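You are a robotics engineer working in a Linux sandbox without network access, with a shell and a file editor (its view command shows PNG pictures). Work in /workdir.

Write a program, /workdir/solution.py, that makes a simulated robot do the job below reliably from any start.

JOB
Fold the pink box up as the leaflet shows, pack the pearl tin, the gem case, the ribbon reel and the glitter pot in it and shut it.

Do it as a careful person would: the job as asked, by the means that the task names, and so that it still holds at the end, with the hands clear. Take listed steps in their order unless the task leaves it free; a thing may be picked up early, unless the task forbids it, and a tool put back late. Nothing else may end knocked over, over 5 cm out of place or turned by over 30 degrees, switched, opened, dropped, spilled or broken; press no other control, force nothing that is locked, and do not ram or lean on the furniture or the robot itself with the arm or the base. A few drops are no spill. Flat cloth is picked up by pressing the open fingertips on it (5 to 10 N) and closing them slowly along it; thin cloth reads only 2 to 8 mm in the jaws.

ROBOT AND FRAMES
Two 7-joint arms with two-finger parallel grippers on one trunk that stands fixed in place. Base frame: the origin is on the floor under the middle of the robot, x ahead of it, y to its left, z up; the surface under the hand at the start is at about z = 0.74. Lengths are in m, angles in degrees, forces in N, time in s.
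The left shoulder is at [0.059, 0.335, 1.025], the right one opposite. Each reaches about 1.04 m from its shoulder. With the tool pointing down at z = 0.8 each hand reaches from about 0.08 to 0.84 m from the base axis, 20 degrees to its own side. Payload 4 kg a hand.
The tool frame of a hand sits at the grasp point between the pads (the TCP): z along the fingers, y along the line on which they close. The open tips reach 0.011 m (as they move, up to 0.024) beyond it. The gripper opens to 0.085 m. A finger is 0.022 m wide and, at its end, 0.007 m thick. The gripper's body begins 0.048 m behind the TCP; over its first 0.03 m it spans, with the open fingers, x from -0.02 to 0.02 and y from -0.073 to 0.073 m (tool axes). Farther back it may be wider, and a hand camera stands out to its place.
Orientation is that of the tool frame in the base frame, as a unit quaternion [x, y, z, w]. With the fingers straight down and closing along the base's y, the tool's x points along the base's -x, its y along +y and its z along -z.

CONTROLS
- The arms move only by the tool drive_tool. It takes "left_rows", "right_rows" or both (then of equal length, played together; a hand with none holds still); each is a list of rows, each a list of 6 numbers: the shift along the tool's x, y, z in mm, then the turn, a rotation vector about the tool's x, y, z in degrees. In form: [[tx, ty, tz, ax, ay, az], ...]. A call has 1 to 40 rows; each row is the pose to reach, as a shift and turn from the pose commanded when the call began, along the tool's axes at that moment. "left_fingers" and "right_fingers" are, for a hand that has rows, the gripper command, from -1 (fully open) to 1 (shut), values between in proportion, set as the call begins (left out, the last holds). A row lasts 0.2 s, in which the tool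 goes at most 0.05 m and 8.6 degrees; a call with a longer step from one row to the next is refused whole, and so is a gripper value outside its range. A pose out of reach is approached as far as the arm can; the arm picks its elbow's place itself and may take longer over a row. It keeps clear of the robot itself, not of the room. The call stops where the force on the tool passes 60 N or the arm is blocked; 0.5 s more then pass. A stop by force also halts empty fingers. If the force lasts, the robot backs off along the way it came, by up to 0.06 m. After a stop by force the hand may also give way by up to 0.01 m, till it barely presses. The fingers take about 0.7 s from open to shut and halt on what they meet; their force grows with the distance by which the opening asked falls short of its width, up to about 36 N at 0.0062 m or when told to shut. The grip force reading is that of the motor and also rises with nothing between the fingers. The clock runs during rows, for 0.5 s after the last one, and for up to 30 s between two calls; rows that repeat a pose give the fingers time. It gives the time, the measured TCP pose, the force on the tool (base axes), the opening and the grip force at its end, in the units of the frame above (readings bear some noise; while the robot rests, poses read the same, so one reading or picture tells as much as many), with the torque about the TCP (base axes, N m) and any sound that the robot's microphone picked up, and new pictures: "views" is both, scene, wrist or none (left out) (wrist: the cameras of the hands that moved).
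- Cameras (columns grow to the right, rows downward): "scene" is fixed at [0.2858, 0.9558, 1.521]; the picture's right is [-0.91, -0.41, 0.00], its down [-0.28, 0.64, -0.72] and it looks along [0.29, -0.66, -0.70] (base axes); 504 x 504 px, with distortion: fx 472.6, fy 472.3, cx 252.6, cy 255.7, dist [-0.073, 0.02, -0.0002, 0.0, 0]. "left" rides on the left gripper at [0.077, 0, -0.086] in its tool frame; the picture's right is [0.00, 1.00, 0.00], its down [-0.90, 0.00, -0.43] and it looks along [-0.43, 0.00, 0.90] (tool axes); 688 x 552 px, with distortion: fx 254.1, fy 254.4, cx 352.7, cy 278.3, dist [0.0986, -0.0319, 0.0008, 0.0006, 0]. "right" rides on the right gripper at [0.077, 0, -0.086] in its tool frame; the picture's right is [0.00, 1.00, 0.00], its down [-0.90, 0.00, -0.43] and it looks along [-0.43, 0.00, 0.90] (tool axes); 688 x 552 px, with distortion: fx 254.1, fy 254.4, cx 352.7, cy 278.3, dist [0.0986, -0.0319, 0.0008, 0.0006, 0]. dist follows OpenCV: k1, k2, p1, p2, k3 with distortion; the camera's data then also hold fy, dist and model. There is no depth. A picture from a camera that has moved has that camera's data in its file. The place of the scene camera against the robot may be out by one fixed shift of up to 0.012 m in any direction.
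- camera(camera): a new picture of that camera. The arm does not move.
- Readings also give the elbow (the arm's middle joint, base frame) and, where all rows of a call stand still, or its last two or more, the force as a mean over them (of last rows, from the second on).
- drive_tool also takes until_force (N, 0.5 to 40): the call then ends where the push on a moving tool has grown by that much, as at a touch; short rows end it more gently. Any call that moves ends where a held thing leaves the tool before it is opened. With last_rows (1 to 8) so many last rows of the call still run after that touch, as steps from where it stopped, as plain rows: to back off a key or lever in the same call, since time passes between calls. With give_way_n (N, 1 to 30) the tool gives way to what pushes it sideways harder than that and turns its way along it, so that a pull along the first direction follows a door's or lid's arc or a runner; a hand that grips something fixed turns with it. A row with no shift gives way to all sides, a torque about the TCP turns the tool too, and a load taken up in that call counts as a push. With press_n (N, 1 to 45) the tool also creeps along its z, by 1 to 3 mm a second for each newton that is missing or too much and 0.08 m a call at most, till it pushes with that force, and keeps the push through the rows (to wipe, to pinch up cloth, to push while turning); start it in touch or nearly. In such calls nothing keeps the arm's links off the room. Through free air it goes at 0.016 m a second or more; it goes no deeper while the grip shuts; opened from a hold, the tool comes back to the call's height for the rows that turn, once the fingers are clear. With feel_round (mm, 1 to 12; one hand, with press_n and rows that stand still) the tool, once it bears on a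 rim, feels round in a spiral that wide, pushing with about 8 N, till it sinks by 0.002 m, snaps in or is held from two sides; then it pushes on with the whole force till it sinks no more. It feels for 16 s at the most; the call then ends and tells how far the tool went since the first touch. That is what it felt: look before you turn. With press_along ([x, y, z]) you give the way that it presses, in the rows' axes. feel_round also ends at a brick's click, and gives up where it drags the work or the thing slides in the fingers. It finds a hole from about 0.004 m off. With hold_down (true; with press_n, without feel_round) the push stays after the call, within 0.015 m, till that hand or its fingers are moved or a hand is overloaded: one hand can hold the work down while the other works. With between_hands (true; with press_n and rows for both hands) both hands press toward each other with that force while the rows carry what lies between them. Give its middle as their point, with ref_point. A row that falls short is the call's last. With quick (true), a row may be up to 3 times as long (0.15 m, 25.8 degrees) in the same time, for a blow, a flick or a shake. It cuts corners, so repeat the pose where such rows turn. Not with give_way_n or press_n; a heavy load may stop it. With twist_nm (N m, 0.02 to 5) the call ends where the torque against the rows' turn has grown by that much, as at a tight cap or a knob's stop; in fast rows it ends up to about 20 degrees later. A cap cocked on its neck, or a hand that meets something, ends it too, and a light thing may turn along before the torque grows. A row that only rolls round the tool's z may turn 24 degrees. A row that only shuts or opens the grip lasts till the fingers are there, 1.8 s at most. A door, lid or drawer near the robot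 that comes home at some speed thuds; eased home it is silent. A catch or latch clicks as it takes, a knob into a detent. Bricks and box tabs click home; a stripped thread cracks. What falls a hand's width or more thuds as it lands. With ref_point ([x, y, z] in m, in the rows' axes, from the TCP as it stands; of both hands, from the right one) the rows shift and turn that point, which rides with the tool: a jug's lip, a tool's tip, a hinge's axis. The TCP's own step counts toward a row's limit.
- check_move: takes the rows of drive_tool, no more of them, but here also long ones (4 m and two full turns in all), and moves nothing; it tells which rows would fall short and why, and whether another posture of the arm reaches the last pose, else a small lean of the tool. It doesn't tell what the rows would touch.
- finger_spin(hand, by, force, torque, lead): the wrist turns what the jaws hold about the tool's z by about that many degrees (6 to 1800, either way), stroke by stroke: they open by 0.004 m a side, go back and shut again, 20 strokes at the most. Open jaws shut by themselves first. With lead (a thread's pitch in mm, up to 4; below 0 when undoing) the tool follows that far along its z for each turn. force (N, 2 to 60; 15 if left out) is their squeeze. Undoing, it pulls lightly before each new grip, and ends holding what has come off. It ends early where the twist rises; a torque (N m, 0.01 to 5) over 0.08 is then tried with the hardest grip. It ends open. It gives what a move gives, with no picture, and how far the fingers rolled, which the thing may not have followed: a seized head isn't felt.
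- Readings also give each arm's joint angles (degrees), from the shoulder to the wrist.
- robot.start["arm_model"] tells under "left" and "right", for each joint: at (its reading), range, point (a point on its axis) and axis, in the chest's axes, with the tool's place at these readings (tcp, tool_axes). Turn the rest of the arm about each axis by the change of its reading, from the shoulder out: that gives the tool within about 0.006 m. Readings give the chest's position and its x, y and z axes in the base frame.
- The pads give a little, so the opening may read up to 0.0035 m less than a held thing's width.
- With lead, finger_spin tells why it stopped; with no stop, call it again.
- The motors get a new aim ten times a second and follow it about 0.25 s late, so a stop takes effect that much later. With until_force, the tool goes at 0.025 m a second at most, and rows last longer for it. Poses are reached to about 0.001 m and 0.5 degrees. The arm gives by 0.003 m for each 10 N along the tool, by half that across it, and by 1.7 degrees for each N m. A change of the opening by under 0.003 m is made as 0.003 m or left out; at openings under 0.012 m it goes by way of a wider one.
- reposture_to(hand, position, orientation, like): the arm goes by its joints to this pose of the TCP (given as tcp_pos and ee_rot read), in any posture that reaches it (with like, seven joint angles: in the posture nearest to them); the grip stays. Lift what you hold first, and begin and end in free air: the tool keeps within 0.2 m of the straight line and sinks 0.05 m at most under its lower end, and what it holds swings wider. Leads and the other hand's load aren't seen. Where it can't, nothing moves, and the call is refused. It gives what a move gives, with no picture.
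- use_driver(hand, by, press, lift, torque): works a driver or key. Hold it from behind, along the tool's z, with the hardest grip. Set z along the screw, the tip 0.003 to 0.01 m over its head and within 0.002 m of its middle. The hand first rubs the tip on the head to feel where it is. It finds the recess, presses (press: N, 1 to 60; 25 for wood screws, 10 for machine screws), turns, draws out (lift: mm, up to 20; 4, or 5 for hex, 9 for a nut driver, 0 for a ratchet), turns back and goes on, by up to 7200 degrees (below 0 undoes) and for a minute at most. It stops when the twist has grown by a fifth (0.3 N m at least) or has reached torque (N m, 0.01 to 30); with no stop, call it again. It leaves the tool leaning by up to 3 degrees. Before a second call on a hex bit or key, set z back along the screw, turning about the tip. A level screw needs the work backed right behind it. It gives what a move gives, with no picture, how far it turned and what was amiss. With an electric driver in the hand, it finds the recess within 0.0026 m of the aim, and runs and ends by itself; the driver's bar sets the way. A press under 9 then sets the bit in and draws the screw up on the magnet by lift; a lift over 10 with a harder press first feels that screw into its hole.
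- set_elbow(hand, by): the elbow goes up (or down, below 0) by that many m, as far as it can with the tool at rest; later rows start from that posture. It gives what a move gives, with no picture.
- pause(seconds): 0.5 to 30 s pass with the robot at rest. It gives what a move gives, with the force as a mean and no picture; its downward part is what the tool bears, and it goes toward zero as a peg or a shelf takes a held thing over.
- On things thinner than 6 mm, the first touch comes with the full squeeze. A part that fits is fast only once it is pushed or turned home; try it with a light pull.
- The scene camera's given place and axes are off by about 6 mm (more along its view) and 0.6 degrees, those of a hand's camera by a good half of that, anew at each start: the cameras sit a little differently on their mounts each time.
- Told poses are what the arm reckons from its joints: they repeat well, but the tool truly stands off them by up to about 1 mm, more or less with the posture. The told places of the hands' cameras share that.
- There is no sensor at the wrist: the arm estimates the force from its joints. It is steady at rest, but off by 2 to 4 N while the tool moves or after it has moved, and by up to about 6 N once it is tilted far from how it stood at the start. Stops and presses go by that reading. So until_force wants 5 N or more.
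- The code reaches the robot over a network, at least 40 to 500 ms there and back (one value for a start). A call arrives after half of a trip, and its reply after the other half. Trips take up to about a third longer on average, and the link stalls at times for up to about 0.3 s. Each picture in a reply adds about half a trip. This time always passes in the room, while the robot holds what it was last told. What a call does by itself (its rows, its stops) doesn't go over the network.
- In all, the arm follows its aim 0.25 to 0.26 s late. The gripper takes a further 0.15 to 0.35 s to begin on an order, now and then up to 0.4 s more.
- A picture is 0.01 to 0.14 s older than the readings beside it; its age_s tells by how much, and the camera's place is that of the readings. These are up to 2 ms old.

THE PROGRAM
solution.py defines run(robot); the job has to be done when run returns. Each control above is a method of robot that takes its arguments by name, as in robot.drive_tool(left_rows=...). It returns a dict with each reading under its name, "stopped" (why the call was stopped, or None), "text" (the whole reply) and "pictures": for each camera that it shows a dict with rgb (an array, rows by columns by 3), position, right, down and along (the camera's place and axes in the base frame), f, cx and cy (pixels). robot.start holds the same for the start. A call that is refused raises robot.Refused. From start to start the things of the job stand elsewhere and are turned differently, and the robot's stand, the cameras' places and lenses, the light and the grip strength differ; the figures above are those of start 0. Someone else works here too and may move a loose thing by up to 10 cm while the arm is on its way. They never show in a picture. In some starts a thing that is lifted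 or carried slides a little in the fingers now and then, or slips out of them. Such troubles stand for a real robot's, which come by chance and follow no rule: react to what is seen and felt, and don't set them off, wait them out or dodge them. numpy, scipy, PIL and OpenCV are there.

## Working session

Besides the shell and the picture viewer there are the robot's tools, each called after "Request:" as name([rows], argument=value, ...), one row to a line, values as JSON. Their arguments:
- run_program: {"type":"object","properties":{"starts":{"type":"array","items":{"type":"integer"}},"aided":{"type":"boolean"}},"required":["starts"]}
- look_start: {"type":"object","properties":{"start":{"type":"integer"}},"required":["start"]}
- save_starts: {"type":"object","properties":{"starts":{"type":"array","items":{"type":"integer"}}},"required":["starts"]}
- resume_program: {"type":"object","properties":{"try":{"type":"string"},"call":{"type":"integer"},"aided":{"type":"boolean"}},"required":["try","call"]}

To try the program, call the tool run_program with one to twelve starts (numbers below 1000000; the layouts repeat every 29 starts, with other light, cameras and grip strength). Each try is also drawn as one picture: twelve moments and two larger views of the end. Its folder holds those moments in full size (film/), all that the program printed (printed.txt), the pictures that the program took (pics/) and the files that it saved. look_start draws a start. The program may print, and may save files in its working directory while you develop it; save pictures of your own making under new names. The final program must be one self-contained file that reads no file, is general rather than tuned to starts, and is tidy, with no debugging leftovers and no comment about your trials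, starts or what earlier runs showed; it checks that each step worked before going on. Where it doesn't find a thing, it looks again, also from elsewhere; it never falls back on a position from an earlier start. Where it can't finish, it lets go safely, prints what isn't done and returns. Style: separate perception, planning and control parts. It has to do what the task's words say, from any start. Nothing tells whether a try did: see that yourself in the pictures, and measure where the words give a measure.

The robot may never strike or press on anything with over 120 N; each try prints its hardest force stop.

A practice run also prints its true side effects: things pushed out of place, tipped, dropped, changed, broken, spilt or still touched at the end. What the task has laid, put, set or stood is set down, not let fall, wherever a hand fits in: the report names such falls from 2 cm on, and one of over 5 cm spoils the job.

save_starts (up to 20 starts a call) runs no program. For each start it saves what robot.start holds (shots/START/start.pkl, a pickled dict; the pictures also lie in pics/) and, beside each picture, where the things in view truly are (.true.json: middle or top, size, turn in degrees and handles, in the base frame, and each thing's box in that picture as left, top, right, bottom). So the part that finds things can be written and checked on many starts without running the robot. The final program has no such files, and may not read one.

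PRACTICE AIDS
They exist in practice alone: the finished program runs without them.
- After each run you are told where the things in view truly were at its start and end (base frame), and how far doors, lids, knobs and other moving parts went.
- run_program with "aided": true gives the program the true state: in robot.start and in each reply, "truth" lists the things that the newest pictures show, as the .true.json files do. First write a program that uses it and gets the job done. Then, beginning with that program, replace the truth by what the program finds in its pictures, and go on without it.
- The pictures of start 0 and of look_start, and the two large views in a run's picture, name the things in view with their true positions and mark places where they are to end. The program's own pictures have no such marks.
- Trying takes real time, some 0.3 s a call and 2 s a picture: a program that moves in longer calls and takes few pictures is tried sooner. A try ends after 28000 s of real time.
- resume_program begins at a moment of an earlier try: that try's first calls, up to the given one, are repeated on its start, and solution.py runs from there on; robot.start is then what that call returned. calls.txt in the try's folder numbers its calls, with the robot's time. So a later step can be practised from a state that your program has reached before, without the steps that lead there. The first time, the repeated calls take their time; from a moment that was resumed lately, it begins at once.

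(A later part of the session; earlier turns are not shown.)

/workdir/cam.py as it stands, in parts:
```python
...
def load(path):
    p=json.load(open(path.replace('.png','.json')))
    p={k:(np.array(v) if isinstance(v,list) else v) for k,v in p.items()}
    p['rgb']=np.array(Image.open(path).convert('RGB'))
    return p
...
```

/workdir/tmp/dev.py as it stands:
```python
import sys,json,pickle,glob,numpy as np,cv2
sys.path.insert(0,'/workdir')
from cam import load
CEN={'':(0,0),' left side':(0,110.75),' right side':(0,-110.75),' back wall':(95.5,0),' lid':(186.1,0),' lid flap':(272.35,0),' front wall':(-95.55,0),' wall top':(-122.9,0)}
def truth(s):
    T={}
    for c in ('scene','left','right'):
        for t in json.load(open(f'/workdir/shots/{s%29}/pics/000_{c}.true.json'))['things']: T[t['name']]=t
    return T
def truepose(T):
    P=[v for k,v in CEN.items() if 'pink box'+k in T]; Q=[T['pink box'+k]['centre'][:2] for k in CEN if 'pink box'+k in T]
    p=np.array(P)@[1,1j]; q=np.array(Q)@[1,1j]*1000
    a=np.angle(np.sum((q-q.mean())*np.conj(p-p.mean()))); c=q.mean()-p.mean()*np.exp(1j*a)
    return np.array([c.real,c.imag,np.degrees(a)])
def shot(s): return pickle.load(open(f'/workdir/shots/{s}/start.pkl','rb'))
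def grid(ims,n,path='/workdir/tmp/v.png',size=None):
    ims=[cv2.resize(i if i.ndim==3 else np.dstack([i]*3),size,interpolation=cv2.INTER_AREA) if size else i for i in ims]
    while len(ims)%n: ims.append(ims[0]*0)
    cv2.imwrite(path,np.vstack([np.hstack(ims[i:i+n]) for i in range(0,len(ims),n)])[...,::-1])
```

View /workdir/tmp/top.png

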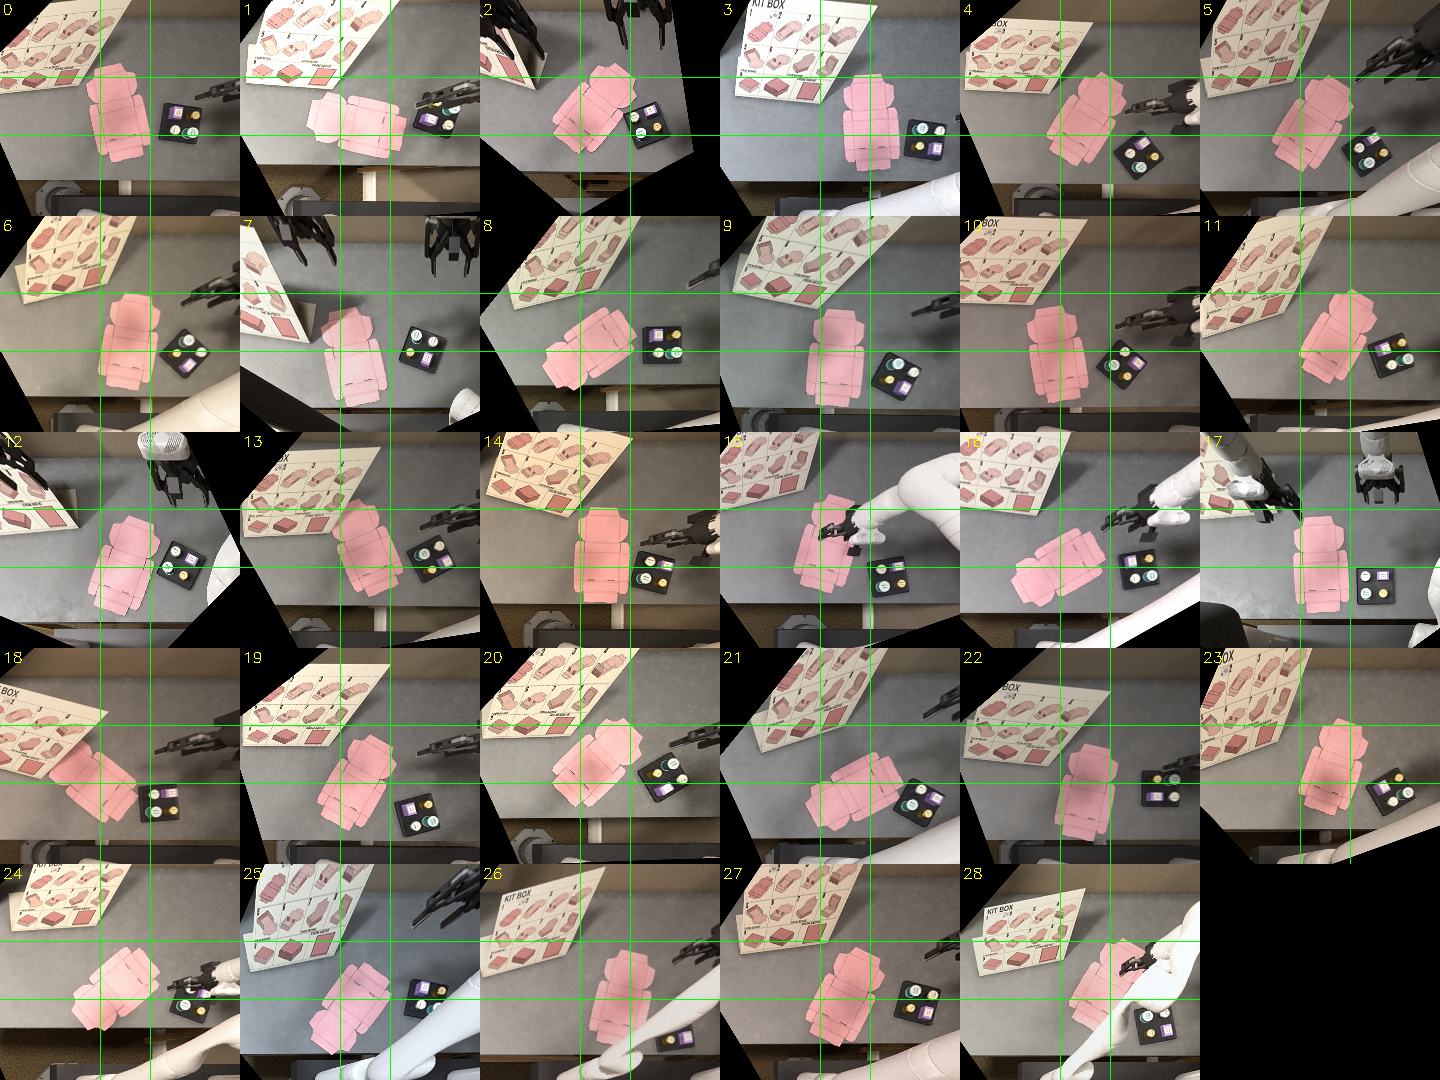

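```bash
cd /workdir; for r in 027 033 036 046 050 056; do echo "== $r"; cat runs/${r}_start9/solution.py; tail -1 runs/${r}_start9/calls.txt; done
```

```text
== 027
import sys; sys.path.insert(0,'/workdir')
from ops import *
def run(robot):
    w=W(robot); w.retrue()
    f2(w); f3(w); w.b.cam('right')
87 328.5 s camera
== 033
import sys; sys.path.insert(0,'/workdir')
from ops2 import *
def run(robot):
    w=W(robot); home(w)
    R=tool(-90)
    w.hold('right',(0,0),R,w=70,n=10,z=3)
    B2=Box((.47,.16),-5); p0,R0=w.b.cmd['right']; D=B2.R@w.B.R.T
    w.b.go(right=(B2.o+D@(p0-w.B.o),D@R0),step=.015,turn=5,press_n=10,press_along=[0,0,1])
    w.release('right'); w.retrue(); w.go('right',[((0,-60,110),R)],w=0); w.st('shoved')
    side2(w,1); w.retrue(); side2(w,-1); w.retrue()
    ear2(w,1,-1); w.retrue(); ear2(w,-1,-1)
47 99.7 s drive_tool
== 036
import sys; sys.path.insert(0,'/workdir')
from ops2 import *
def run(robot):
    w=W(robot); w.retrue()
    f4(w); w.b.cam('right')
94 194.6 s camera
== 046
import sys; sys.path.insert(0,'/workdir')
from ops3 import *
def run(robot):
    w=W(robot); w.retrue()
    T={'pearl tin':dict(centre=[0.371,-0.152,0.754]),'gem case':dict(centre=[0.296,-0.114,0.754],yaw=153),'ribbon reel':dict(centre=[0.409,-0.078,0.754]),'glitter pot':dict(centre=[0.335,-0.039,0.754])}
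    w.go('left',[((0,120,120),tool(90))])
    carry(w,(.40,.14),-8)
    ear2(w,1,1,170,89,15); w.retrue(); ear2(w,-1,1,170,89,15); w.retrue()
    wing(w,1); w.retrue(); wing(w,-1); w.retrue(); flap(w); w.retrue()
    w.go('left',[((220,80,130),tool(0))])
    tophold(w); lidgrip(w); backwall(w); w.wait(10); backoff(w); w.release('right'); w.go('left',[((150,180,200),tool(90))]); w.retrue()
    pack(w,T); w.b.cam('right'); w.b.cam('scene')
197 453.4 s camera
== 050
import sys; sys.path.insert(0,'/workdir')
from ops3 import *
def run(robot):
    w=W(robot); w.retrue()
    T={'pearl tin':dict(centre=[0.371,-0.152,0.754]),'gem case':dict(centre=[0.296,-0.114,0.754],yaw=153),'ribbon reel':dict(centre=[0.409,-0.078,0.754]),'glitter pot':dict(centre=[0.335,-0.039,0.754])}
    w.go("left",[((250,90,120),tool(45))]); wing(w,1); w.retrue()
    w.go('left',[((220,80,130),tool(0))])
    tophold(w); lidraise(w); w.release('right'); w.go('left',[((150,180,200),tool(90))]); w.retrue()
    pack(w,T); w.retrue(); shut1(w); shut2(w)
238 610.8 s camera
== 056
import sys; sys.path.insert(0,'/workdir')
from ops4 import *
def run(robot):
    w=W(robot); w.retrue()
    pose_to(w,'left',(170,150,260),tool(0),25); pose_to(w,'right',(-62,-110,160),tool(215,28,255),15)
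    shutA(w); print(swivel(w,'left'),swivel(w,'right')); shutB(w)
243 643.6 s camera
```

```bash
cd /workdir; for r in 019 020 021 022 023 024 025 026 027 028; do echo "== $r"; tail -n +3 runs/${r}_start9/solution.py; done; cat runs/050_start9/printed.txt | cut -c1-170 | head -60
```

```text
== 019
def run(robot):
    w=W(robot); w.retrue(); w.w['left']=60
    P='right'
    pl,Rl=w.b.pose('left'); Hl=hand(w.tip('left'),w.B.R.T@Rl,60)
    print('holder',w.tip('left'))
    for az,lean,z,y in((180,0,60,0),(180,10,60,0),(180,20,60,0),(180,0,20,0),(180,0,60,-40),(90,0,60,0),(0,0,60,0)):
        R=tool(az,lean,180)
        xs=list(range(-120,30,5))
        pre=[w.T(P,(-150,y,z),tool(a,lean,180)) for a in np.linspace(180,az,3)]
        poses=pre+[w.T(P,(x,y,z),R) for x in xs]
        try:
            r=robot.check_move(right_rows=w.b.rows(P,poses))
            print(az,lean,z,y,r['text'][:420])
        except robot.Refused as e: print('ref',e)
        print({x:round(gap(Hl,hand((x,y,z),R))) for x in xs[::3]})
    print(r.keys())
== 020
def run(robot):
    w=W(robot); w.retrue()
    w.go('right',[((0,-200,130),tool(0))])
    shove(w,'left',(.48,.17),-8)
    ear(w,-1,-1,130,0); w.retrue()
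    ear(w,1,-1,130,0); w.retrue()
    w.b.go(left=[w.T('left',(40,60,120),tool(0,15,0))]*2,right=[w.T('right',(-150,-100,120),tool(90)),w.T('right',(-190,0,60),tool(180))],lf=fing(0)); w.w['left']=0
    w.hold('left',(42,10),tool(0,25,45),w=0,z=8)
    w.retrue(); w.st('held')
    front(w)
== 021
def run(robot):
    w=W(robot); w.retrue()
    front(w)
== 022
def run(robot):
    w=W(robot); w.retrue()
    w.go('right',[((-190,0,60),tool(90))])
    w.hold('left',(42,12),tool(0,27,45),w=0,z=8)
    w.retrue(); w.st('held')
    f1(w); f2(w); w.b.cam('right'); f3(w); w.b.cam('right')
== 023
def run(robot):
    w=W(robot); w.retrue(); P='right'
    def rep(tag):
        A=angles(w); Rp,tp=frames(A)['IW']; e=Rp@np.array([-171.5,0,-1.5])+tp; t=w.tip(P); F=w.F(P)
        print(f"{tag} {A.get('FW',0):.0f} {A.get('WT',0):.0f} {A.get('IW',0):.0f} slip {t[2]-e[2]:.1f} x {t[0]:.1f} F {F[0]:.1f} {F[2]:.1f}",end=' | ')
    for az,off in((90,5),(180,11)):
        R=tool(az)
        for d,n in((6,1),(8,1),(10,1),(8,6),(12,1)):
            x0=-171.5-off
            w.go(P,[((x0-8,0,8),R),((x0-6,0,-.6),R),((x0+d+2,0,-.6),R)],step=.01); rep(f'{az} d{d} n{n}')
            w.go(P,[((x0+d+2+t,0,-.6+15*t),R) for t in np.arange(1,n+1)/n]); rep('up')
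            w.wait(1); rep('1s'); print()
            w.go(P,[((x0-8,0,10),R)])
== 024
def run(robot):
    w=W(robot); w.retrue()
    f1(w)
    if angles(w)['FW']<8: return
    f2(w); f3(w); w.b.cam('right')
== 025
def run(robot):
    w=W(robot); w.retrue()
    f1(w)
    if angles(w)['FW']<8: return
    f2(w); f3(w); w.b.cam('right')
== 026
def run(robot):
    w=W(robot); w.retrue()
    f1(w)
    if angles(w)['FW']<8: return
    f2(w); f3(w); w.b.cam('right')
== 027
def run(robot):
    w=W(robot); w.retrue()
    f2(w); f3(w); w.b.cam('right')
== 028
def run(robot):
    w=W(robot); w.retrue()
    f3(w); w.b.cam('right')
edge 2.7 [-2. 15.  5.]
## lift LS=91 RS=91 IW=92 LBE=96 RBE=98 LW=34 RW=103 FL=50 ([0.405, 0.146], -8.0, 0) F [ 2 12  2] [-9 -9 34]
## over LS=91 RS=91 IW=92 LBE=96 RBE=98 LW=172 RW=103 FL=50 ([0.405, 0.146], -8.0, 0) F [-2  2  8] [-9 -8 33]
## free LS=91 RS=91 IW=92 LBE=96 RBE=98 LW=98 RW=103 FL=50 ([0.405, 0.146], -8.0, 0) F [-1  0  0] [-8 -8 33]
t=398.2 right p=[0.5976 0.0866 0.7825] err=[ -2.   -2.1 -25.3] aerr=0.7 F=[0.0, -1.3, -0.7] w=0.0 q=[  30   58   -6   63   -8   49 -126]
grip BW=-0 LID=0 FL=50 LW=99 LBE=96 RBE=98 F [-1  2  2] tip [195  80  17]
0.0029
lift BW=23 LID=1 FL=50 LW=100 LBE=96 RBE=98 F [1 1 5] tip [179  79  66]
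loose BW=19 LID=0 FL=50 LW=98 LBE=96 RBE=98 F [-2  0  1] tip [177  79  66]
grip BW=19 LID=0 FL=50 LW=99 LBE=96 RBE=98 F [-4 -1  2] tip [177  79  65]
0.0031
up BW=84 LID=2 FL=50 LW=100 LBE=96 F [3 3 2] tip [ 52  80 125]
up BW=84 LID=2 FL=50 LW=100 LBE=96 F [3 3 2] tip [ 52  80 125]
free LID=0 FL=50 LW=98 RW=103 RBE=98 F [-2  1  0] tip [135  73 178]
gem case [-0.9509 -1.8509 -0.8   ]
pearl tin [-1.5425 -0.5204 -1.7   ]
ribbon reel [ 1.0042  0.0406 -0.9   ]
glitter pot [ 0.6474 -1.7265 -2.    ]
behind BW=40 LID=0 FL=50 LW=98 RW=103 F [-2  2 21] [ 0 -1  0] box [0. 0. 2.] 0
(62, 4, 53) BW=63 LID=3 FL=52 LW=98 RW=103 F [-2  2 21] [ 1 -1  0] box [0. 0. 2.] 0
(91, 8, 57) BW=91 LID=8 FL=59 LW=98 RW=103 F [-2  2 21] [ 2 -2  0] box [0. 0. 2.] 0
(92, 25, 57) BW=91 LID=23 FL=65 LW=98 RW=103 F [-2  2 21] [ 0 -1  1] box [0. 0. 2.] 0
36 BW=91 LID=33 FL=65 LW=98 RW=103 F [-2  2 21] [ 1 -1  1] box [0. 0. 1.] 0
48 BW=40 LW=98 RW=103 F [-2  2 20] [ 0 -1 -1] box [0. 0. 2.] 0
60 BW=40 LID=12 LW=98 F [-1  2 21] [ 1 -1  0] box [0. 0. 2.] 0
rel BW=40 LW=98 RW=103 F [-1  1  0] [ 2 -2  0] box [0. 0. 1.] 0
stop BW=16 LID=13 FL=70 LW=98 RW=103 F [0 2 2] [ 1 -2 -1] box [-45.  -9.   1.] 0
(60, 70) BW=16 LID=12 FL=69 LW=98 RW=103 F [0 2 1] [0 0 0] box [-47. -11.   1.] 0
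[-74. -19.  99.]
(60, 85) BW=16 LID=12 FL=68 LW=98 RW=103 F [1 1 1] [-2  0  0] box [-47. -11.   1.] 0
[-68. -19.  94.]
(61, 98) BW=16 LID=12 FL=67 LW=98 RW=103 F [1 1 1] [ 0 -1 -1] box [-49. -11.   1.] 0
[-63. -19.  89.]
(62, 108) BW=16 LID=12 FL=67 LW=98 RW=103 F [1 1 1] [ 2 -1 -1] box [-50. -11.   1.] 0
[-59. -19.  85.]
(68, 108) BW=16 LID=12 LW=98 RW=103 F [1 1 1] [ 1 -2 -1] box [-50. -11.   1.] 0
[-62. -19.  72.]
(73, 108) BW=16 LID=12 LW=98 RW=103 F [1 1 1] [ 0  0 -1] box [-50. -11.   1.] 0
[-64. -20.  61.]
(76, 108) BW=16 LID=12 LW=98 RW=103 F [1 1 1] [-1  0 -2] box [-50. -11.   1.] 0
[-65. -20.  55.]
pinned BW=16 LID=12 LW=98 RW=103 F [1 1 1] [0 0 0] box [-50. -11.   1.] 0
[-65. -20.  32.]
lid BW=21 LID=10 LW=98 F [0 1 2] [ 0 -2  3] box [-50. -11.   1.] 0
away BW=21 LID=10 LW=98 F [0 1 2] [ 0 -1 -1] box [-50. -11.   1.] 0
press BW=21 LID=10 LW=98 F [-1  1  1] [ 0  0 -1] box [-50. -11.   1.] 0
free BW=21 LID=10 LW=98 F [-2  1  0] [ 0  0 -2] box [-50. -11.   1.] 0
free BW=21 LID=10 LW=98 F [-2  1  0] [ 0  0 -2] box [-50. -11.   1.] 0
```

```bash
cd /workdir; for r in 029 030 031 032 034 035 037 038; do echo "== $r"; tail -n +4 runs/${r}_start9/solution.py; done; for r in 027 028 033 034 035 036; do echo "== $r"; cut -c1-150 runs/${r}_start9/printed.txt | tail -42; done
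```

```text
== 029
    w=W(robot); w.retrue()
    f3(w); w.b.cam('right')
== 030
    w=W(robot); w.retrue()
    f3(w); w.b.cam('right')
== 031
    w=W(robot); w.retrue()
    f3(w); w.b.cam('right')
== 032
    w=W(robot); w.retrue()
    f3(w); w.b.cam('right')
== 034
    w=W(robot); w.retrue()
    f0(w); f1(w); f2b(w); f3b(w); w.b.cam('right')
== 035
    w=W(robot); w.retrue()
    f3c(w); w.b.cam('right')
== 037
    w=W(robot); w.retrue()
    w.go('left',[((0,120,120),tool(90))])
    carry(w,(.39,.14),-8)
    ear2(w,1,1,165,89); w.retrue(); ear2(w,-1,1,165,89); w.retrue()
    wing(w,1); w.retrue(); wing(w,-1); w.retrue(); flap(w); w.b.cam('left'); w.b.cam('scene')
== 038
    w=W(robot); w.retrue(); P='left'; L=39.3
    o=np.array([1.,0,0]); h=np.array([252.7,0,0]); R=tool(0)
    pt=lambda u,z:(h+o*(u+11)+[0,0,z],R)
    def show(t):
        a=angles(w); p=w.tip(P); Rr=w.B.R.T@w.b.pose(P)[1]
        print(t,'FL',a.get('FL'),'LID',a.get('LID'),'u %.1f z %.1f'%(p[0]-263.7,p[2]),'edge z %.1f'%(L*sd(a['FL'])),'F',np.round(w.F(P),1),'tilt %.1f'%np.degrees(Rr[0,2]))
    w.go(P,[pt(L+8,15),pt(L+6,-.6)],step=.03); show('down')
    w.go(P,[pt(L-9,-.6)],step=.005); show('in')
    for z in(1,2.5,4,6,8,11,14):
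        w.go(P,[pt(L-9,z)]); show(z)
    w.b.cam('left')
== 027
## scoop FW=20 LS=81 RS=79 IW=1 LFE=90 RFE=94 LBE=-1 ([0.463, 0.179], -5.0, 0) F [-2  4 36] [-2  0  0]
## grip FW=44 LS=81 RS=79 WT=1 LFE=90 RFE=94 LBE=-1 ([0.463, 0.179], -5.0, 0) F [-2  4 35] [-1  1  0]
0.0029
## fold FW=8 LS=81 RS=79 WT=10 IW=106 LFE=90 RFE=94 LBE=-1 ([0.463, 0.178], -5.0, 0) F [-2  4 35] [0 1 2]
## back FW=49 LS=81 RS=79 WT=4 IW=57 LFE=90 RFE=94 LBE=-1 ([0.463, 0.178], -5.0, 0) F [-2  3 35] [-3  1  0]
## free FW=22 LS=81 RS=79 WT=1 IW=53 LFE=90 RFE=94 LBE=-1 ([0.463, 0.178], -5.0, 0) F [-1  3 35] [ 0 -1 -1]
## under FW=22 LS=81 RS=79 WT=1 IW=53 LFE=90 RFE=94 LBE=-1 ([0.463, 0.178], -5.0, 0) F [-1  3 35] [-1 -1 -2]
## pre FW=34 LS=81 RS=79 WT=1 IW=53 LFE=90 RFE=94 LBE=-1 ([0.463, 0.178], -5.0, 0) F [-1  3 35] [-3 -1 -3]
## closed FW=62 LS=81 RS=79 WT=-5 IW=33 LFE=90 RFE=94 LBE=-1 ([0.464, 0.178], -5.0, 0) F [-1  3 35] [-6  0 -1]
## ((-74.5, 38), 48) FW=78 LS=81 RS=79 WT=-7 IW=18 LFE=90 RFE=94 LBE=-1 ([0.464, 0.178], -5.0, 0) F [ 0  3 34] [-6 -3  2]
## ((-74.5, 38), 30) FW=81 LS=81 RS=79 WT=-4 IW=31 LFE=90 RFE=94 LBE=-1 ([0.464, 0.178], -5.0, 0) F [ 0  3 34] [-5 -1  2]
STOPPED stopped in row 3 (right hand): the held thing left the tool; the commanded pose is now the measured one
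## ((-74.5, 38), 15) FW=84 LS=81 RS=79 WT=-1 IW=38 LFE=90 RFE=94 LBE=-1 ([0.464, 0.178], -5.0, 0) F [ 0  3 35] [-2 -3  0]
## ((-74.5, 36), 0) FW=87 LS=81 RS=79 IW=38 LFE=90 RFE=94 LBE=-1 ([0.464, 0.178], -5.0, 0) F [-1  3 35] [-3 -1  0]
## ((-74.5, 22), 0) FW=86 LS=81 RS=79 IW=39 LFE=90 RFE=94 LBE=-1 ([0.464, 0.178], -5.0, 0) F [ 0  3 34] [-3 -1  3]
## ((-87, 14), 0) FW=72 LS=81 RS=78 WT=1 IW=54 LFE=90 RFE=94 LBE=-1 ([0.464, 0.178], -5.0, 0) F [ 0  3 34] [-5 -2  9]
## pinch FW=91 LS=80 RS=78 WT=-6 IW=10 LFE=97 RFE=96 LBE=-1 ([0.464, 0.178], -5.0, 0) F [ 0  3 33] [-8 -9 23]
 force: [-8.01, -9.27, 24.78]
right_ft_torque: [0.48, 0.19, -0.06]
right_grip_width: 0.0031
right_grasp_force: 27.6
right_joint angles: [37.1, 64.5, -48.0, 64.6, 45.6, 68.7, 2.0]
right_elbow: [0.366, -0.108, 1.2101]
right joints allow a turn about the tool's z of: [230.0, -180.0]
chest position: [-0.001, -0.0006, 1.0249]
chest axes: [[1.0, 0.0, 0.0011], [0.0, 1.0, 0.0005], [-0.0011, -0.0005, 1.0]]
## free FW=50 LS=80 RS=78 WT=1 IW=41 LFE=90 RFE=94 LBE=-1 ([0.464, 0.178], -5.0, 0) F [-1  2 35] [ 0 -2 -1]
== 028
[[-140.    0.   31.]
 [-127.    0.   44.]
 [-111.    0.   53.]
 [ -93.    0.   58.]
 [ -77.    0.   58.]]
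SHORT ['right hand out of reach, approached as far as the arm can: row 10 (row 10: the arm would meet the other arm; short by 0.02 m and 6.0 degrees)'
t=309.6 right p=[0.2751 0.1934 0.8141] err=[ 3.5 -0.6 18.8] aerr=5.5 F=[0.2, -0.7, 0.8] w=0.0359 q=[ 73  57 -29  85  71  75 -49]
t=312.9 right p=[0.3725 0.1855 0.8239] err=[ 3.5 -0.4 10.3] aerr=5.8 F=[-3.5, -2.5, 0.9] w=0.0359 q=[ 64  56 -27  85  74  68 -41]
## up FW=43 LS=81 RS=79 WT=8 IW=97 LFE=90 RFE=94 LBE=-1 ([0.463, 0.178], -5.0, 0) F [-1  3 35] [-4 -2  1]
t=314.2 right p=[0.3868 0.1845 0.8226] err=[ 2.  -0.  11.9] aerr=5.8 F=[-4.6, -1.1, 4.7] w=0.0369 q=[ 63  56 -26  84  75  67 -40]
## ((-73.5, 42), 48) FW=60 LS=82 RS=80 WT=10 IW=103 LFE=102 RFE=108 LBE=-1 ([0.463, 0.178], -5.0, 0) F [-1  3 35] [-5 -1  5]
t=315.6 right p=[0.3978 0.1838 0.8211] err=[ 3.9  0.  10.3] aerr=5.6 F=[-2.4, -0.3, 4.2] w=0.0369 q=[ 49  56 -37  78  62  64 -21]
## ((-73.5, 42), 30) FW=58 LS=82 RS=80 WT=10 IW=103 LFE=98 RFE=104 LBE=-1 ([0.464, 0.178], -5.0, 0) F [-1  3 35] [-2  0  4]
t=317.0 right p=[0.4051 0.1833 0.8195] err=[ 3.9  0.1 10.7] aerr=5.7 F=[-3.7, -2.6, 6.0] w=0.0364 q=[ 40  59 -44  69  51  68  -4]
## ((-73.5, 42), 15) FW=53 LS=82 RS=80 WT=10 IW=104 LFE=93 RFE=98 LBE=-1 ([0.464, 0.178], -5.0, 0) F [-1  3 35] [-4 -3  6]
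t=318.4 right p=[0.4099 0.1831 0.8137] err=[ 2.2  0.5 12.8] aerr=5.8 F=[-3.0, -3.7, 9.2] w=0.0369 q=[ 35  66 -51  57  41  75  10]
## ((-73.5, 38), 0) FW=51 LS=82 RS=80 WT=10 IW=104 LFE=90 RFE=96 LBE=-1 ([0.464, 0.178], -5.0, 0) F [-1  3 35] [-3 -4  9]
t=319.6 right p=[0.4097 0.1829 0.8085] err=[ 2.   0.3 21.6] aerr=6.2 F=[-4.9, -6.6, 23.0] w=0.038 q=[ 35  67 -50  57  41  75  10]
## ((-73.5, 24), 0) FW=49 LS=90 RS=89 WT=10 IW=112 LFE=91 RFE=99 LBE=-1 ([0.464, 0.178], -5.0, 0) F [-1  3 34] [-5 -7 23]
t=321.4 right p=[0.3946 0.1854 0.7884] err=[-0.6  1.7 11.5] aerr=5.7 F=[-5.1, 0.0, 7.0] w=0.0421 q=[ 35  67 -51  60  43  72   7]
## ((-86, 14), 0) FW=56 LS=89 RS=88 WT=9 IW=112 LFE=111 RFE=120 LBE=-1 ([0.464, 0.178], -5.0, 0) F [-1  3 34] [-5  0  7]
STOPPED stopped in row 1 (right hand): the held thing left the tool; the commanded pose is now the measured one
## pinch FW=50 LS=88 RS=87 WT=9 IW=114 LFE=101 RFE=110 LBE=-1 ([0.464, 0.178], -5.0, 0) F [-1  3 35] [-1 -2  6]
time: 324.7
left_tcp_pos: [0.5154, 0.1935, 0.7672]
left_ee_rot: [0.972, -0.043, -0.164, 0.164]
left_ft_force: [-0.6, 2.8, 34.6]
left_mean force: [-0.65, 2.83, 34.7]
left_still pressing with: 35
left_f 0.0351 []
## free FW=28 LS=81 RS=79 WT=1 IW=66 LFE=90 RFE=94 LBE=-1 ([0.464, 0.178], -5.0, 0) F [-1  3 35] [ 0 -2 -1]
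== 033
STOPPED stopped in row 2 (right hand): the held thing left the tool; the commanded pose is now the measured one
## shoved  ([0.441, 0.169], -3.0, 0) F [-2  1  0] [ 0 -1 -2]
edge -0.4 [-3. 18.  3.]
## lift LS=39 ([0.441, 0.169], -3.0, 0) F [-2 12  5] [ -8 -12  34]
## mid LS=137 LFE=-4 LBE=-4 ([0.442, 0.17], -3.0, 0) F [-1  7  7] [ -7 -10  34]
## over LS=145 LFE=-22 LBE=-22 ([0.442, 0.17], -3.0, 0) F [-3 12 19] [-6 -9 33]
## free LS=77 LFE=-10 LBE=-10 ([0.443, 0.17], -3.0, 0) F [-2  0  1] [-7 -9 34]
t=42.0 right p=[0.4395 0.1376 0.7859] err=[ -1.9  -2.6 -21.8] aerr=0.7 F=[0.1, 1.5, -0.7] w=0.0 q=[  42   49   -6   86   -9   35 -132]
edge -0.4 [ -3. -14.   5.]
## lift LS=77 RS=34 LFE=-10 LBE=-10 ([0.442, 0.17], -3.0, 0) F [-5  3 36] [ -2 -13   1]
## mid LS=77 RS=136 LFE=-10 RFE=-3 LBE=-10 RBE=-3 ([0.442, 0.17], -3.0, 0) F [-5  3 36] [-2 -7  6]
## over LS=77 RS=144 LFE=-10 RFE=-19 LBE=-10 RBE=-19 ([0.442, 0.17], -3.0, 0) F [-5  3 36] [ -5 -13  15]
## free LS=77 RS=77 LFE=-10 RFE=-9 LBE=-10 RBE=-9 ([0.442, 0.17], -3.0, 0) F [-5  3 36] [-1 -1 -2]
[-108.  109.    7.] [-42.  54.   7.]
## over LS=92 RS=77 LFE=152 RFE=-9 LBE=-10 RBE=-9 ([0.444, 0.171], -3.0, 0) F [-3 -1  3] [-5 -6 24]
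## free LS=78 RS=77 LFE=77 RFE=-9 LBE=-10 RBE=-9 ([0.444, 0.171], -3.0, 0) F [-2  0  1] [-5 -6 24]
[-108. -109.    7.] [-42. -55.   7.]
## over LS=78 RS=82 LFE=77 RFE=147 LBE=-10 RBE=-9 ([0.444, 0.171], -3.0, 0) F [-5  2 26] [-2 -1  0]
## free LS=78 RS=76 LFE=77 RFE=77 LBE=-10 RBE=-9 ([0.444, 0.171], -3.0, 0) F [-5  2 26] [ 1 -1 -2]
== 034
edge 1.0487688350095823 [-11.7515  -3.2051   3.3   ]
lift 9.0 8.6 7.8 slip -0.4 x -176.7 F -8.7 0.3
free 0.9 1.3 1.3 slip -4.1 x -190.5 F -0.2 2.0
in 0.9 1.2 1.3 slip -4.1 x -181.1 F -7.6 3.5
lift 9.6 6.3 5.4 slip -3.8 x -177.3 F -3.2 -0.4
lift 20.0 10.2 9.0 slip -3.5 x -167.5 F -6.1 -2.1
lift 33.5 11.2 9.9 slip -3.4 x -152.5 F -3.4 0.3
lift 49.6 11.1 9.9 slip -4.9 x -131.1 F -2.6 1.3
free 20.1 0.6 0.7 slip 4.0 x -207.1 F 0.2 -0.5
grip FW=42 WT=2 IW=1 LS=77 RS=76 LFE=77 RFE=77 F [-1  0 -1] tip [-122   17   50] 3.1
(45, 0, 0) FW=42 WT=2 IW=1 LS=77 RS=76 LFE=77 RFE=77 F [-1 -1 -1] tip [-121   17   51] 3.1
(52, 25, 10) FW=48 WT=25 IW=14 LS=77 RS=76 LFE=77 RFE=77 F [-6 -5  6] tip [-104   18   61] 3.1
(45, 55, 10) FW=39 WT=58 IW=13 LS=77 RS=76 LFE=77 RFE=77 F [-3 -3  3] tip [-99  17  55] 2.9
(30, 85, 10) FW=25 WT=86 IW=13 LS=77 RS=76 LFE=77 RFE=77 F [-2  0  1] tip [-99  17  43] 2.9
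(15, 105, 10) FW=12 WT=104 IW=13 LS=77 RS=76 LFE=77 RFE=77 F [1 0 2] tip [-101   17   32] 2.9
back FW=36 WT=57 IW=3 LS=77 RS=76 LFE=77 RFE=77 F [ 0 -2 -2] tip [-105   17   55] 2.9
free FW=23 WT=52 IW=3 LS=77 RS=76 LFE=77 RFE=77 F [-1 -1 -2] tip [-99  -6 104] 40.0
up FW=58 WT=76 IW=5 LS=76 RS=74 LFE=79 RFE=78 F [-6  0  1] tip [-85   5  53] 30.4
(-62, 63) FW=69 WT=70 IW=5 LS=75 RS=74 LFE=84 RFE=85 F [-3 -1  0] tip [-76   5  56] 30.4
(-56, 57) FW=76 WT=73 IW=5 LS=76 RS=75 LFE=95 RFE=96 F [-5 -1  4] tip [-70   5  54] 30.7
(-54, 51) FW=78 WT=79 IW=6 LS=80 RS=79 LFE=102 RFE=104 F [-2 -1  5] tip [-66   5  51] 30.7
(-53, 46) FW=80 WT=86 IW=7 LS=85 RS=84 LFE=107 RFE=109 F [ 0 -1  7] tip [-64   5  48] 30.7
(-53, 41) FW=78 WT=95 IW=8 LS=90 RS=91 LFE=104 RFE=107 F [-1  0  8] tip [-65   5  45] 30.7
(-55, 36) FW=78 WT=95 IW=9 LS=91 RS=91 LFE=104 RFE=107 F [-2 -7 16] tip [-66   5  47] 31.2
(-58, 32) FW=78 WT=94 IW=11 LS=91 RS=91 LFE=104 RFE=107 F [ 0 -7 24] tip [-66   5  50] 31.2
pinch FW=80 WT=91 IW=17 LS=90 RS=92 LFE=89 RFE=108 F [-4 -6 25] tip [-64   6  50] 27.3
free FW=44 WT=52 IW=5 LS=78 RS=77 LFE=77 RFE=77 F [ 1  0 -1] tip [-68   5 104] 39.5
== 035
up FW=58 WT=97 IW=5 LS=79 RS=77 LFE=101 RFE=104 F [-8 -3  9] tip [-96   5  37] 38.0
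out FW=77 WT=71 IW=5 LS=78 RS=77 LFE=94 RFE=95 F [-5  0  2] tip [-69   5  52] 37.7
(87, 76, 4) FW=82 WT=72 IW=6 LS=79 RS=79 LFE=101 RFE=102 F [-3  0  4] tip [-65   6  50] 38.0
(88, 92, 8) FW=85 WT=89 IW=8 LS=89 RS=89 LFE=105 RFE=107 F [-1 -2  4] tip [-61   6  41] 37.7
(89, 92, 25) FW=84 WT=94 IW=9 LS=92 RS=92 LFE=102 RFE=104 F [-2  0  9] tip [-62   6  40] 35.6
(89, 92, 45) FW=84 WT=93 IW=13 LS=92 RS=92 LFE=102 RFE=103 F [ 3 -3 15] tip [-61   6  44] 32.0
(89, 92, 68) FW=84 WT=81 IW=32 LS=92 RS=92 LFE=101 RFE=102 F [ 3 -5 17] tip [-62   6  46] 29.9
pinch FW=89 WT=39 IW=110 LS=85 RS=86 LFE=90 RFE=90 F [ 0 -4 16] tip [-64   7  39] 17.9
free FW=49 WT=51 IW=57 LS=80 RS=80 LFE=79 RFE=80 F [ 0 -1 -1] tip [-69   5 104] 40.0
== 036
rel FW=90 WT=61 IW=119 LS=88 RS=88 LFE=90 RFE=90 F [-1 -2 11] tip [-67   7  34] 9.1
gap 30.133526397695427
press FW=90 WT=80 IW=100 LS=89 RS=89 LFE=90 RFE=90 F [ 0  4 29] tip [-65  60  57] 0.0 heard: click, click
22 FW=90 WT=88 IW=93 LS=89 RS=89 LFE=90 RFE=90 F [ 0 -1  0] tip [-72   4  16] 22.4
[-64.9983  59.7964  56.5272] [ 0.6916  2.1382 28.9   ]
0 FW=90 WT=88 IW=92 LS=89 RS=89 LFE=90 RFE=90 F [3 1 2] tip [-68   4  16] 9.6
[-65.6517  59.5647  56.6277] [-0.558   3.0755 30.1   ]
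16 FW=90 WT=89 IW=92 LS=89 RS=89 LFE=90 RFE=90 F [ 3 -2  1] tip [-71   4  16] 16.4
[-65.4153  59.5019  56.6087] [ 0.0617  2.7067 29.3   ]
0 FW=90 WT=89 IW=91 LS=89 RS=89 LFE=90 RFE=90 F [6 3 0] tip [-69   4  16] 9.6
[-65.7465  59.4597  56.5277] [-0.8576  3.0601 29.1   ]
open FW=90 WT=89 IW=91 LS=89 RS=89 LFE=90 RFE=90 F [ 0 -2 -2] tip [-71   5  93] 40.3
free FW=89 WT=89 IW=90 LS=89 RS=89 LFE=90 RFE=90 F [-1  0 -3] tip [-71   5  92] 40.3
```

```bash
cd /workdir; for r in 031 032; do echo "== $r"; cut -c1-150 runs/${r}_start9/printed.txt | tail -32; done; python - <<'E'
import pickle
s=pickle.load(open('shots/9/start.pkl','rb'))
print(s.keys()); print(s['arm_model']); print({k:(v.shape if hasattr(v,'shape') else v) for k,v in s['pictures']['left'].items()})
E
python -c "
import json
for t in json.load(open('/workdir/shots/9/pics/000_scene.true.json'))['things']: print(t)
" | cut -c1-330 | head -24
```

```text
== 031
## up FW=69 LS=81 RS=79 WT=4 IW=65 LFE=90 RFE=94 LBE=-1 ([0.463, 0.178], -5.0, 0) F [-1  3 35] [-6 -1  5]
## (-54, 68) FW=84 LS=81 RS=79 WT=3 IW=60 LFE=90 RFE=94 LBE=-1 ([0.463, 0.178], -5.0, 0) F [-1  3 35] [-3  1  3]
## (-53, 60) FW=85 LS=81 RS=79 WT=4 IW=72 LFE=90 RFE=94 LBE=-1 ([0.464, 0.178], -5.0, 0) F [-1  3 35] [-4  1  6]
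## (-53, 52) FW=86 LS=81 RS=79 WT=6 IW=84 LFE=90 RFE=94 LBE=-1 ([0.464, 0.178], -5.0, 0) F [-1  3 35] [-1  1  7]
## (-53, 44) FW=89 LS=81 RS=80 WT=7 IW=89 LFE=90 RFE=98 LBE=-1 ([0.464, 0.178], -5.0, 0) F [-1  3 35] [ 0  0 13]
STOPPED stopped in row 1 (right hand): the held thing left the tool; the commanded pose is now the measured one
## (-54, 36) FW=92 LS=81 RS=80 WT=7 IW=90 LFE=98 RFE=97 LBE=-1 ([0.464, 0.178], -5.0, 0) F [-1  3 35] [ 2  1 19]
## (-57, 28) FW=90 LS=84 RS=84 WT=15 IW=119 LFE=90 RFE=90 LBE=-1 ([0.463, 0.178], -5.0, 0) F [-1  3 35] [ 2  5 10]
## (-61, 22) FW=90 LS=85 RS=85 WT=21 IW=120 LFE=90 RFE=90 LBE=-1 ([0.463, 0.178], -5.0, 0) F [-1  3 34] [ 5  0 16]
## (-64, 17) FW=90 LS=86 RS=86 WT=32 IW=119 LFE=90 RFE=90 LBE=-1 ([0.463, 0.178], -5.0, 0) F [-1  3 35] [ 8  1 14]
## pinch FW=90 LS=87 RS=87 WT=42 IW=126 LFE=90 RFE=90 LBE=-1 ([0.463, 0.178], -5.0, 0) F [-1  3 35] [ 3 -2  0]
time: 324.7
left_tcp_pos: [0.5152, 0.1935, 0.7672]
left_ee_rot: [0.972, -0.044, -0.165, 0.164]
left_ 0.0164 []
## free FW=51 LS=81 RS=79 WT=23 IW=70 LFE=88 RFE=88 LBE=-1 ([0.463, 0.178], -5.0, 0) F [-1  3 35] [ 0 -1 -2]
== 032
## up FW=69 LS=81 RS=79 WT=4 IW=65 LFE=90 RFE=94 LBE=-1 ([0.463, 0.178], -5.0, 0) F [-1  3 35] [-4  1  4]
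## (-54, 68) FW=84 LS=81 RS=79 WT=3 IW=60 LFE=90 RFE=94 LBE=-1 ([0.463, 0.178], -5.0, 0) F [-1  3 35] [-5  2  1]
## (-53, 60) FW=84 LS=81 RS=79 WT=4 IW=72 LFE=90 RFE=94 LBE=-1 ([0.464, 0.178], -5.0, 0) F [-1  3 35] [-2  0  6]
## (-53, 52) FW=85 LS=81 RS=79 WT=6 IW=83 LFE=90 RFE=94 LBE=-1 ([0.464, 0.178], -5.0, 0) F [-1  3 35] [0 2 8]
## (-53, 44) FW=88 LS=81 RS=79 WT=7 IW=89 LFE=90 RFE=98 LBE=-1 ([0.464, 0.178], -5.0, 0) F [-1  3 35] [-1  1 11]
STOPPED stopped in row 1 (right hand): the held thing left the tool; the commanded pose is now the measured one
## (-54, 36) FW=92 LS=81 RS=80 WT=7 IW=90 LFE=98 RFE=97 LBE=-1 ([0.464, 0.178], -5.0, 0) F [-1  3 34] [ 1  0 20]
## (-57, 28) FW=90 LS=85 RS=84 WT=15 IW=120 LFE=90 RFE=90 LBE=-1 ([0.463, 0.178], -5.0, 0) F [-1  4 35] [ 1  1 12]
## (-61, 22) FW=90 LS=85 RS=85 WT=21 IW=120 LFE=90 RFE=90 LBE=-1 ([0.463, 0.178], -5.0, 0) F [-1  4 35] [ 6  0 17]
## (-64, 17) FW=90 LS=86 RS=86 WT=34 IW=121 LFE=90 RFE=90 LBE=-1 ([0.463, 0.178], -5.0, 0) F [-1  3 35] [ 7  1 11]
## pinch FW=91 LS=87 RS=87 WT=49 IW=125 LFE=90 RFE=90 LBE=-1 ([0.463, 0.178], -5.0, 0) F [-1  3 35] [3 1 1]
0.0117 31.7 [-66.6   4.9  23.2] []
## 14 FW=91 LS=88 RS=88 WT=57 IW=122 LFE=90 RFE=90 LBE=-1 ([0.463, 0.178], -5.0, 0) F [-1  3 35] [ 0 -3  8]
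0.0091 31.9 [-67.8   4.8  22.6] []
## 8 FW=91 LS=88 RS=88 WT=58 IW=121 LFE=90 RFE=90 LBE=-1 ([0.463, 0.178], -5.0, 0) F [-1  3 34] [-2 -6 17]
0.0091 31.5 [-67.8   4.8  22.4] []
## 2 FW=90 LS=88 RS=88 WT=59 IW=120 LFE=90 RFE=90 LBE=-1 ([0.463, 0.178], -5.0, 0) F [-1  3 34] [ -3 -10  28]
0.0091 31.6 [-67.7   5.   22.4] []
## open FW=90 LS=88 RS=88 WT=52 IW=118 LFE=90 RFE=90 LBE=-1 ([0.463, 0.178], -5.0, 0) F [-1  3 35] [ 2 -1 -2]
0.0244 0.6 [-68.8   3.8   7.4] []
## up FW=90 LS=88 RS=88 WT=47 IW=119 LFE=90 RFE=90 LBE=-1 ([0.463, 0.178], -5.0, 0) F [-1  3 35] [ 3 -3 -3]
0.0244 1.5 [-68.5   4.2  21.3] []
## pinch FW=91 LS=88 RS=88 WT=58 IW=122 LFE=90 RFE=90 LBE=-1 ([0.463, 0.178], -5.0, 0) F [-1  3 35] [ 2  0 -1]
0.0091 31.5 [-67.8   4.7  21.9] []
## 14 FW=91 LS=88 RS=88 WT=58 IW=121 LFE=90 RFE=90 LBE=-1 ([0.463, 0.178], -5.0, 0) F [-1  3 35] [ 0 -5  7]
0.0091 31.6 [-67.8   4.7  21.9] []
## 8 FW=91 LS=88 RS=88 WT=59 IW=121 LFE=90 RFE=90 LBE=-1 ([0.463, 0.178], -5.0, 0) F [-1  3 34] [-2 -8 17]
0.0091 31.6 [-67.8   4.8  21.8] []
## 2 FW=90 LS=88 RS=88 WT=59 IW=120 LFE=90 RFE=90 LBE=-1 ([0.463, 0.178], -5.0, 0) F [-1  4 34] [-2 -9 26]
0.0091 31.5 [-67.7   4.8  21.7] []
## free FW=52 LS=81 RS=79 WT=32 IW=71 LFE=88 RFE=88 LBE=-1 ([0.463, 0.178], -5.0, 0) F [-1  3 35] [ 0 -1 -1]
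0.04 0.0 [-68.6   4.6 100.9] []
dict_keys(['stopped', 'text', 'time', 'left_tcp_pos', 'left_ee_rot', 'left_ft_force', 'left_ft_torque', 'left_grip_width', 'left_grasp_force', 'left_joint angles', 'left_elbow', 'right_tcp_pos', 'right_ee_rot', 'right_ft_force', 'right_ft_torque', 'right_grip_width', 'right_grasp_force', 'right_joint angles', 'right_elbow', 'chest position', 'chest axes', 'pictures', 'arm_model'])
{'left': {'at': [-10.21, 23.76, -33.4, 88.25, 13.42, 72.0, 154.85], 'range': [[-175.0, 175.0], [-126.0, 126.0], [-175.0, 175.0], [2.0, 145.0], [-175.0, 175.0], [-117.0, 117.0], [-175.0, 175.0]], 'point': [[0.06, 0.33, -0.1284], [0.059, 0.3353, 0.0], [0.1413, 0.3566, 0.1925], [0.2225, 0.3658, 0.3865], [0.3998, 0.2758, 0.3237], [0.491, 0.2329, 0.291], [0.491, 0.2325, 0.1236]], 'axis': [[0.0, 0.0, -1.0], [-0.1773, 0.9842, 0.0], [0.3965, 0.0714, 0.9152], [0.3479, 0.9109, -0.2218], [0.8613, -0.404, -0.3082], [0.4243, 0.9055, -0.001], [0.0003, -0.0013, -1.0]], 'slides': [False, False, False, False, False, False, False], 'tcp': [0.491, 0.2323, -0.0185], 'tool_axes': [[-1.0, -0.0008, -0.0003], [-0.0008, 1.0, -0.0013], [0.0003, -0.0013, -1.0]]}, 'right': {'at': [-19.74, 32.56, -58.26, 83.42, 27.76, 79.33, 140.42], 'range': [[-175.0, 175.0], [-126.0, 126.0], [-175.0, 175.0], [2.0, 145.0], [-175.0, 175.0], [-117.0, 117.0], [-175.0, 175.0]], 'point': [[0.06, -0.33, -0.1284], [0.0582, -0.3351, 0.0], [0.1626, -0.3793, 0.1773], [0.266, -0.4128, 0.3576], [0.4208, -0.2777, 0.322], [0.501, -0.2113, 0.3024], [0.501, -0.2111, 0.135]], 'axis': [[0.0, 0.0, 1.0], [0.3377, 0.9413, 0.0], [-0.5065, 0.1817, -0.8429], [-0.497, 0.7373, 0.4576], [-0.758, -0.6256, 0.1846], [-0.6365, 0.7712, -0.0001], [-0.0005, -0.0003, 1.0]], 'slides': [False, False, False, False, False, False, False], 'tcp':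 [0.501, -0.2111, -0.0071], 'tool_axes': [[-1.0, 0.0008, -0.0005], [0.0008, 1.0, 0.0003], [0.0005, 0.0003, -1.0]]}}
{'position': (3,), 'right': (3,), 'down': (3,), 'along': (3,), 'f': 254.1, 'cx': 352.7, 'cy': 278.3, 'fy': 254.4, 'dist': (5,), 'model': 'radial', 'age_s': 0.099, 'rgb': (552, 688, 3)}
{'name': 'pink box', 'centre': [0.382, 0.194, 0.741], 'size': [0.173, 0.143, 0.003], 'yaw': -94.0, 'tilt': 0, 'foot_top_z': [0.74, 0.743], 'box': [277, 269, 351, 323]}
{'name': 'pearl tin', 'centre': [0.371, -0.152, 0.754], 'size': [0.05, 0.05, 0.02], 'yaw': 153.0, 'tilt': 0, 'foot_top_z': [0.744, 0.764], 'box': [339, 223, 355, 235]}
{'name': 'pink box inside', 'top': [0.383, 0.194, 0.743], 'size': [0.146, 0.106], 'yaw': -94.0}
{'name': 'gem case', 'centre': [0.296, -0.114, 0.754], 'size': [0.056, 0.04, 0.02], 'yaw': 153.0, 'tilt': 0, 'foot_top_z': [0.744, 0.764], 'box': [356, 232, 380, 248]}
{'name': 'ribbon reel', 'centre': [0.409, -0.078, 0.754], 'size': [0.05, 0.05, 0.02], 'yaw': 153.0, 'tilt': 0, 'foot_top_z': [0.744, 0.764], 'box': [321, 231, 338, 245]}
{'name': 'glitter pot', 'centre': [0.335, -0.039, 0.754], 'size': [0.042, 0.042, 0.02], 'yaw': 153.0, 'tilt': 0, 'foot_top_z': [0.744, 0.764], 'box': [344, 243, 359, 256]}
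{'name': 'pink box back wall', 'centre': [0.477, 0.187, 0.741], 'moves': 'turns', 'axis': [-0.07, -1.0, 0.0], 'pivot': [0.453, 0.189, 0.741], 'now': -0.0, 'shut_open': [90.0, 0.0], 'box': [259, 265, 302, 306]}
{'name': 'pink box left back ear', 'centre': [0.484, 0.298, 0.741], 'handles': [[0.504, 0.287, 0.741]], 'moves': 'turns', 'axis': [-0.07, -1.0, 0.0], 'pivot': [0.457, 0.3, 0.741], 'now': 0.0, 'shut_open': [90.0, 0.0], 'box': [253, 301, 278, 317]}
{'name': 'pink box lid', 'centre': [0.567, 0.181, 0.741], 'moves': 'turns', 'axis': [-0.07, -1.0, 0.0], 'pivot': [0.501, 0.186, 0.741], 'now': 0.0, 'shut_open': [90.0, 0.0], 'box': [215, 254, 285, 300]}
{'name': 'pink box left lid wing', 'centre': [0.577, 0.281, 0.741], 'handles': [[0.589, 0.294, 0.741]], 'moves': 'turns', 'axis': [1.0, -0.07, 0.0], 'pivot': [0.573, 0.263, 0.741], 'now': 0.0, 'shut_open': [90.0, 0.0], 'box': [215, 285, 259, 303]}
{'name': 'pink box left side', 'centre': [0.389, 0.304, 0.741], 'moves': 'turns', 'axis': [1.0, -0.07, 0.0], 'pivot': [0.387, 0.28, 0.741], 'now': 0.0, 'shut_open': [90.0, 0.0], 'box': [270, 306, 331, 336]}
{'name': 'pink box right back ear', 'centre': [0.469, 0.077, 0.741], 'handles': [[0.49, 0.08, 0.741]], 'moves': 'turns', 'axis': [-0.07, -1.0, 0.0], 'pivot': [0.442, 0.078, 0.741], 'now': 0.0, 'shut_open': [90.0, 0.0], 'box': [285, 258, 308, 269]}
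{'name': 'pink box right lid wing', 'centre': [0.564, 0.081, 0.741], 'handles': [[0.574, 0.066, 0.741]], 'moves': 'turns', 'axis': [-1.0, 0.07, 0.0], 'pivot': [0.562, 0.099, 0.741], 'now': 0.0, 'shut_open': [90.0, 0.0], 'box': [247, 250, 284, 265]}
{'name': 'pink box lid flap', 'centre': [0.653, 0.175, 0.741], 'handles': [[0.666, 0.174, 0.741]], 'moves': 'turns', 'axis': [-0.07, -1.0, 0.0], 'pivot': [0.634, 0.177, 0.741], 'now': 0.0, 'shut_open': [90.0, 0.0], 'box': [207, 254, 242, 284]}
{'name': 'pink box right side', 'centre': [0.374, 0.083, 0.741], 'moves': 'turns', 'axis': [-1.0, 0.07, 0.0], 'pivot': [0.376, 0.107, 0.741], 'now': 0.0, 'shut_open': [90.0, 0.0], 'box': [303, 261, 355, 283]}
{'name': 'supplies tray', 'centre': [0.353, -0.096, 0.745], 'size': [0.18, 0.18, 0.01], 'yaw': 153.0, 'tilt': 0, 'foot_top_z': [0.74, 0.75], 'box': [309, 221, 388, 265]}
```

```bash
cd /workdir; python - <<'E'
import sys; sys.path.insert(0,'tmp')
from dev import *
ims=[load(f'runs/057_start7/pics/{n}.png')['rgb'] for n in('000_left','003_left','011_right','017_left','017_right','014_right')]
grid(ims,3,size=(516,414))
E
```

```text
(no output)
```

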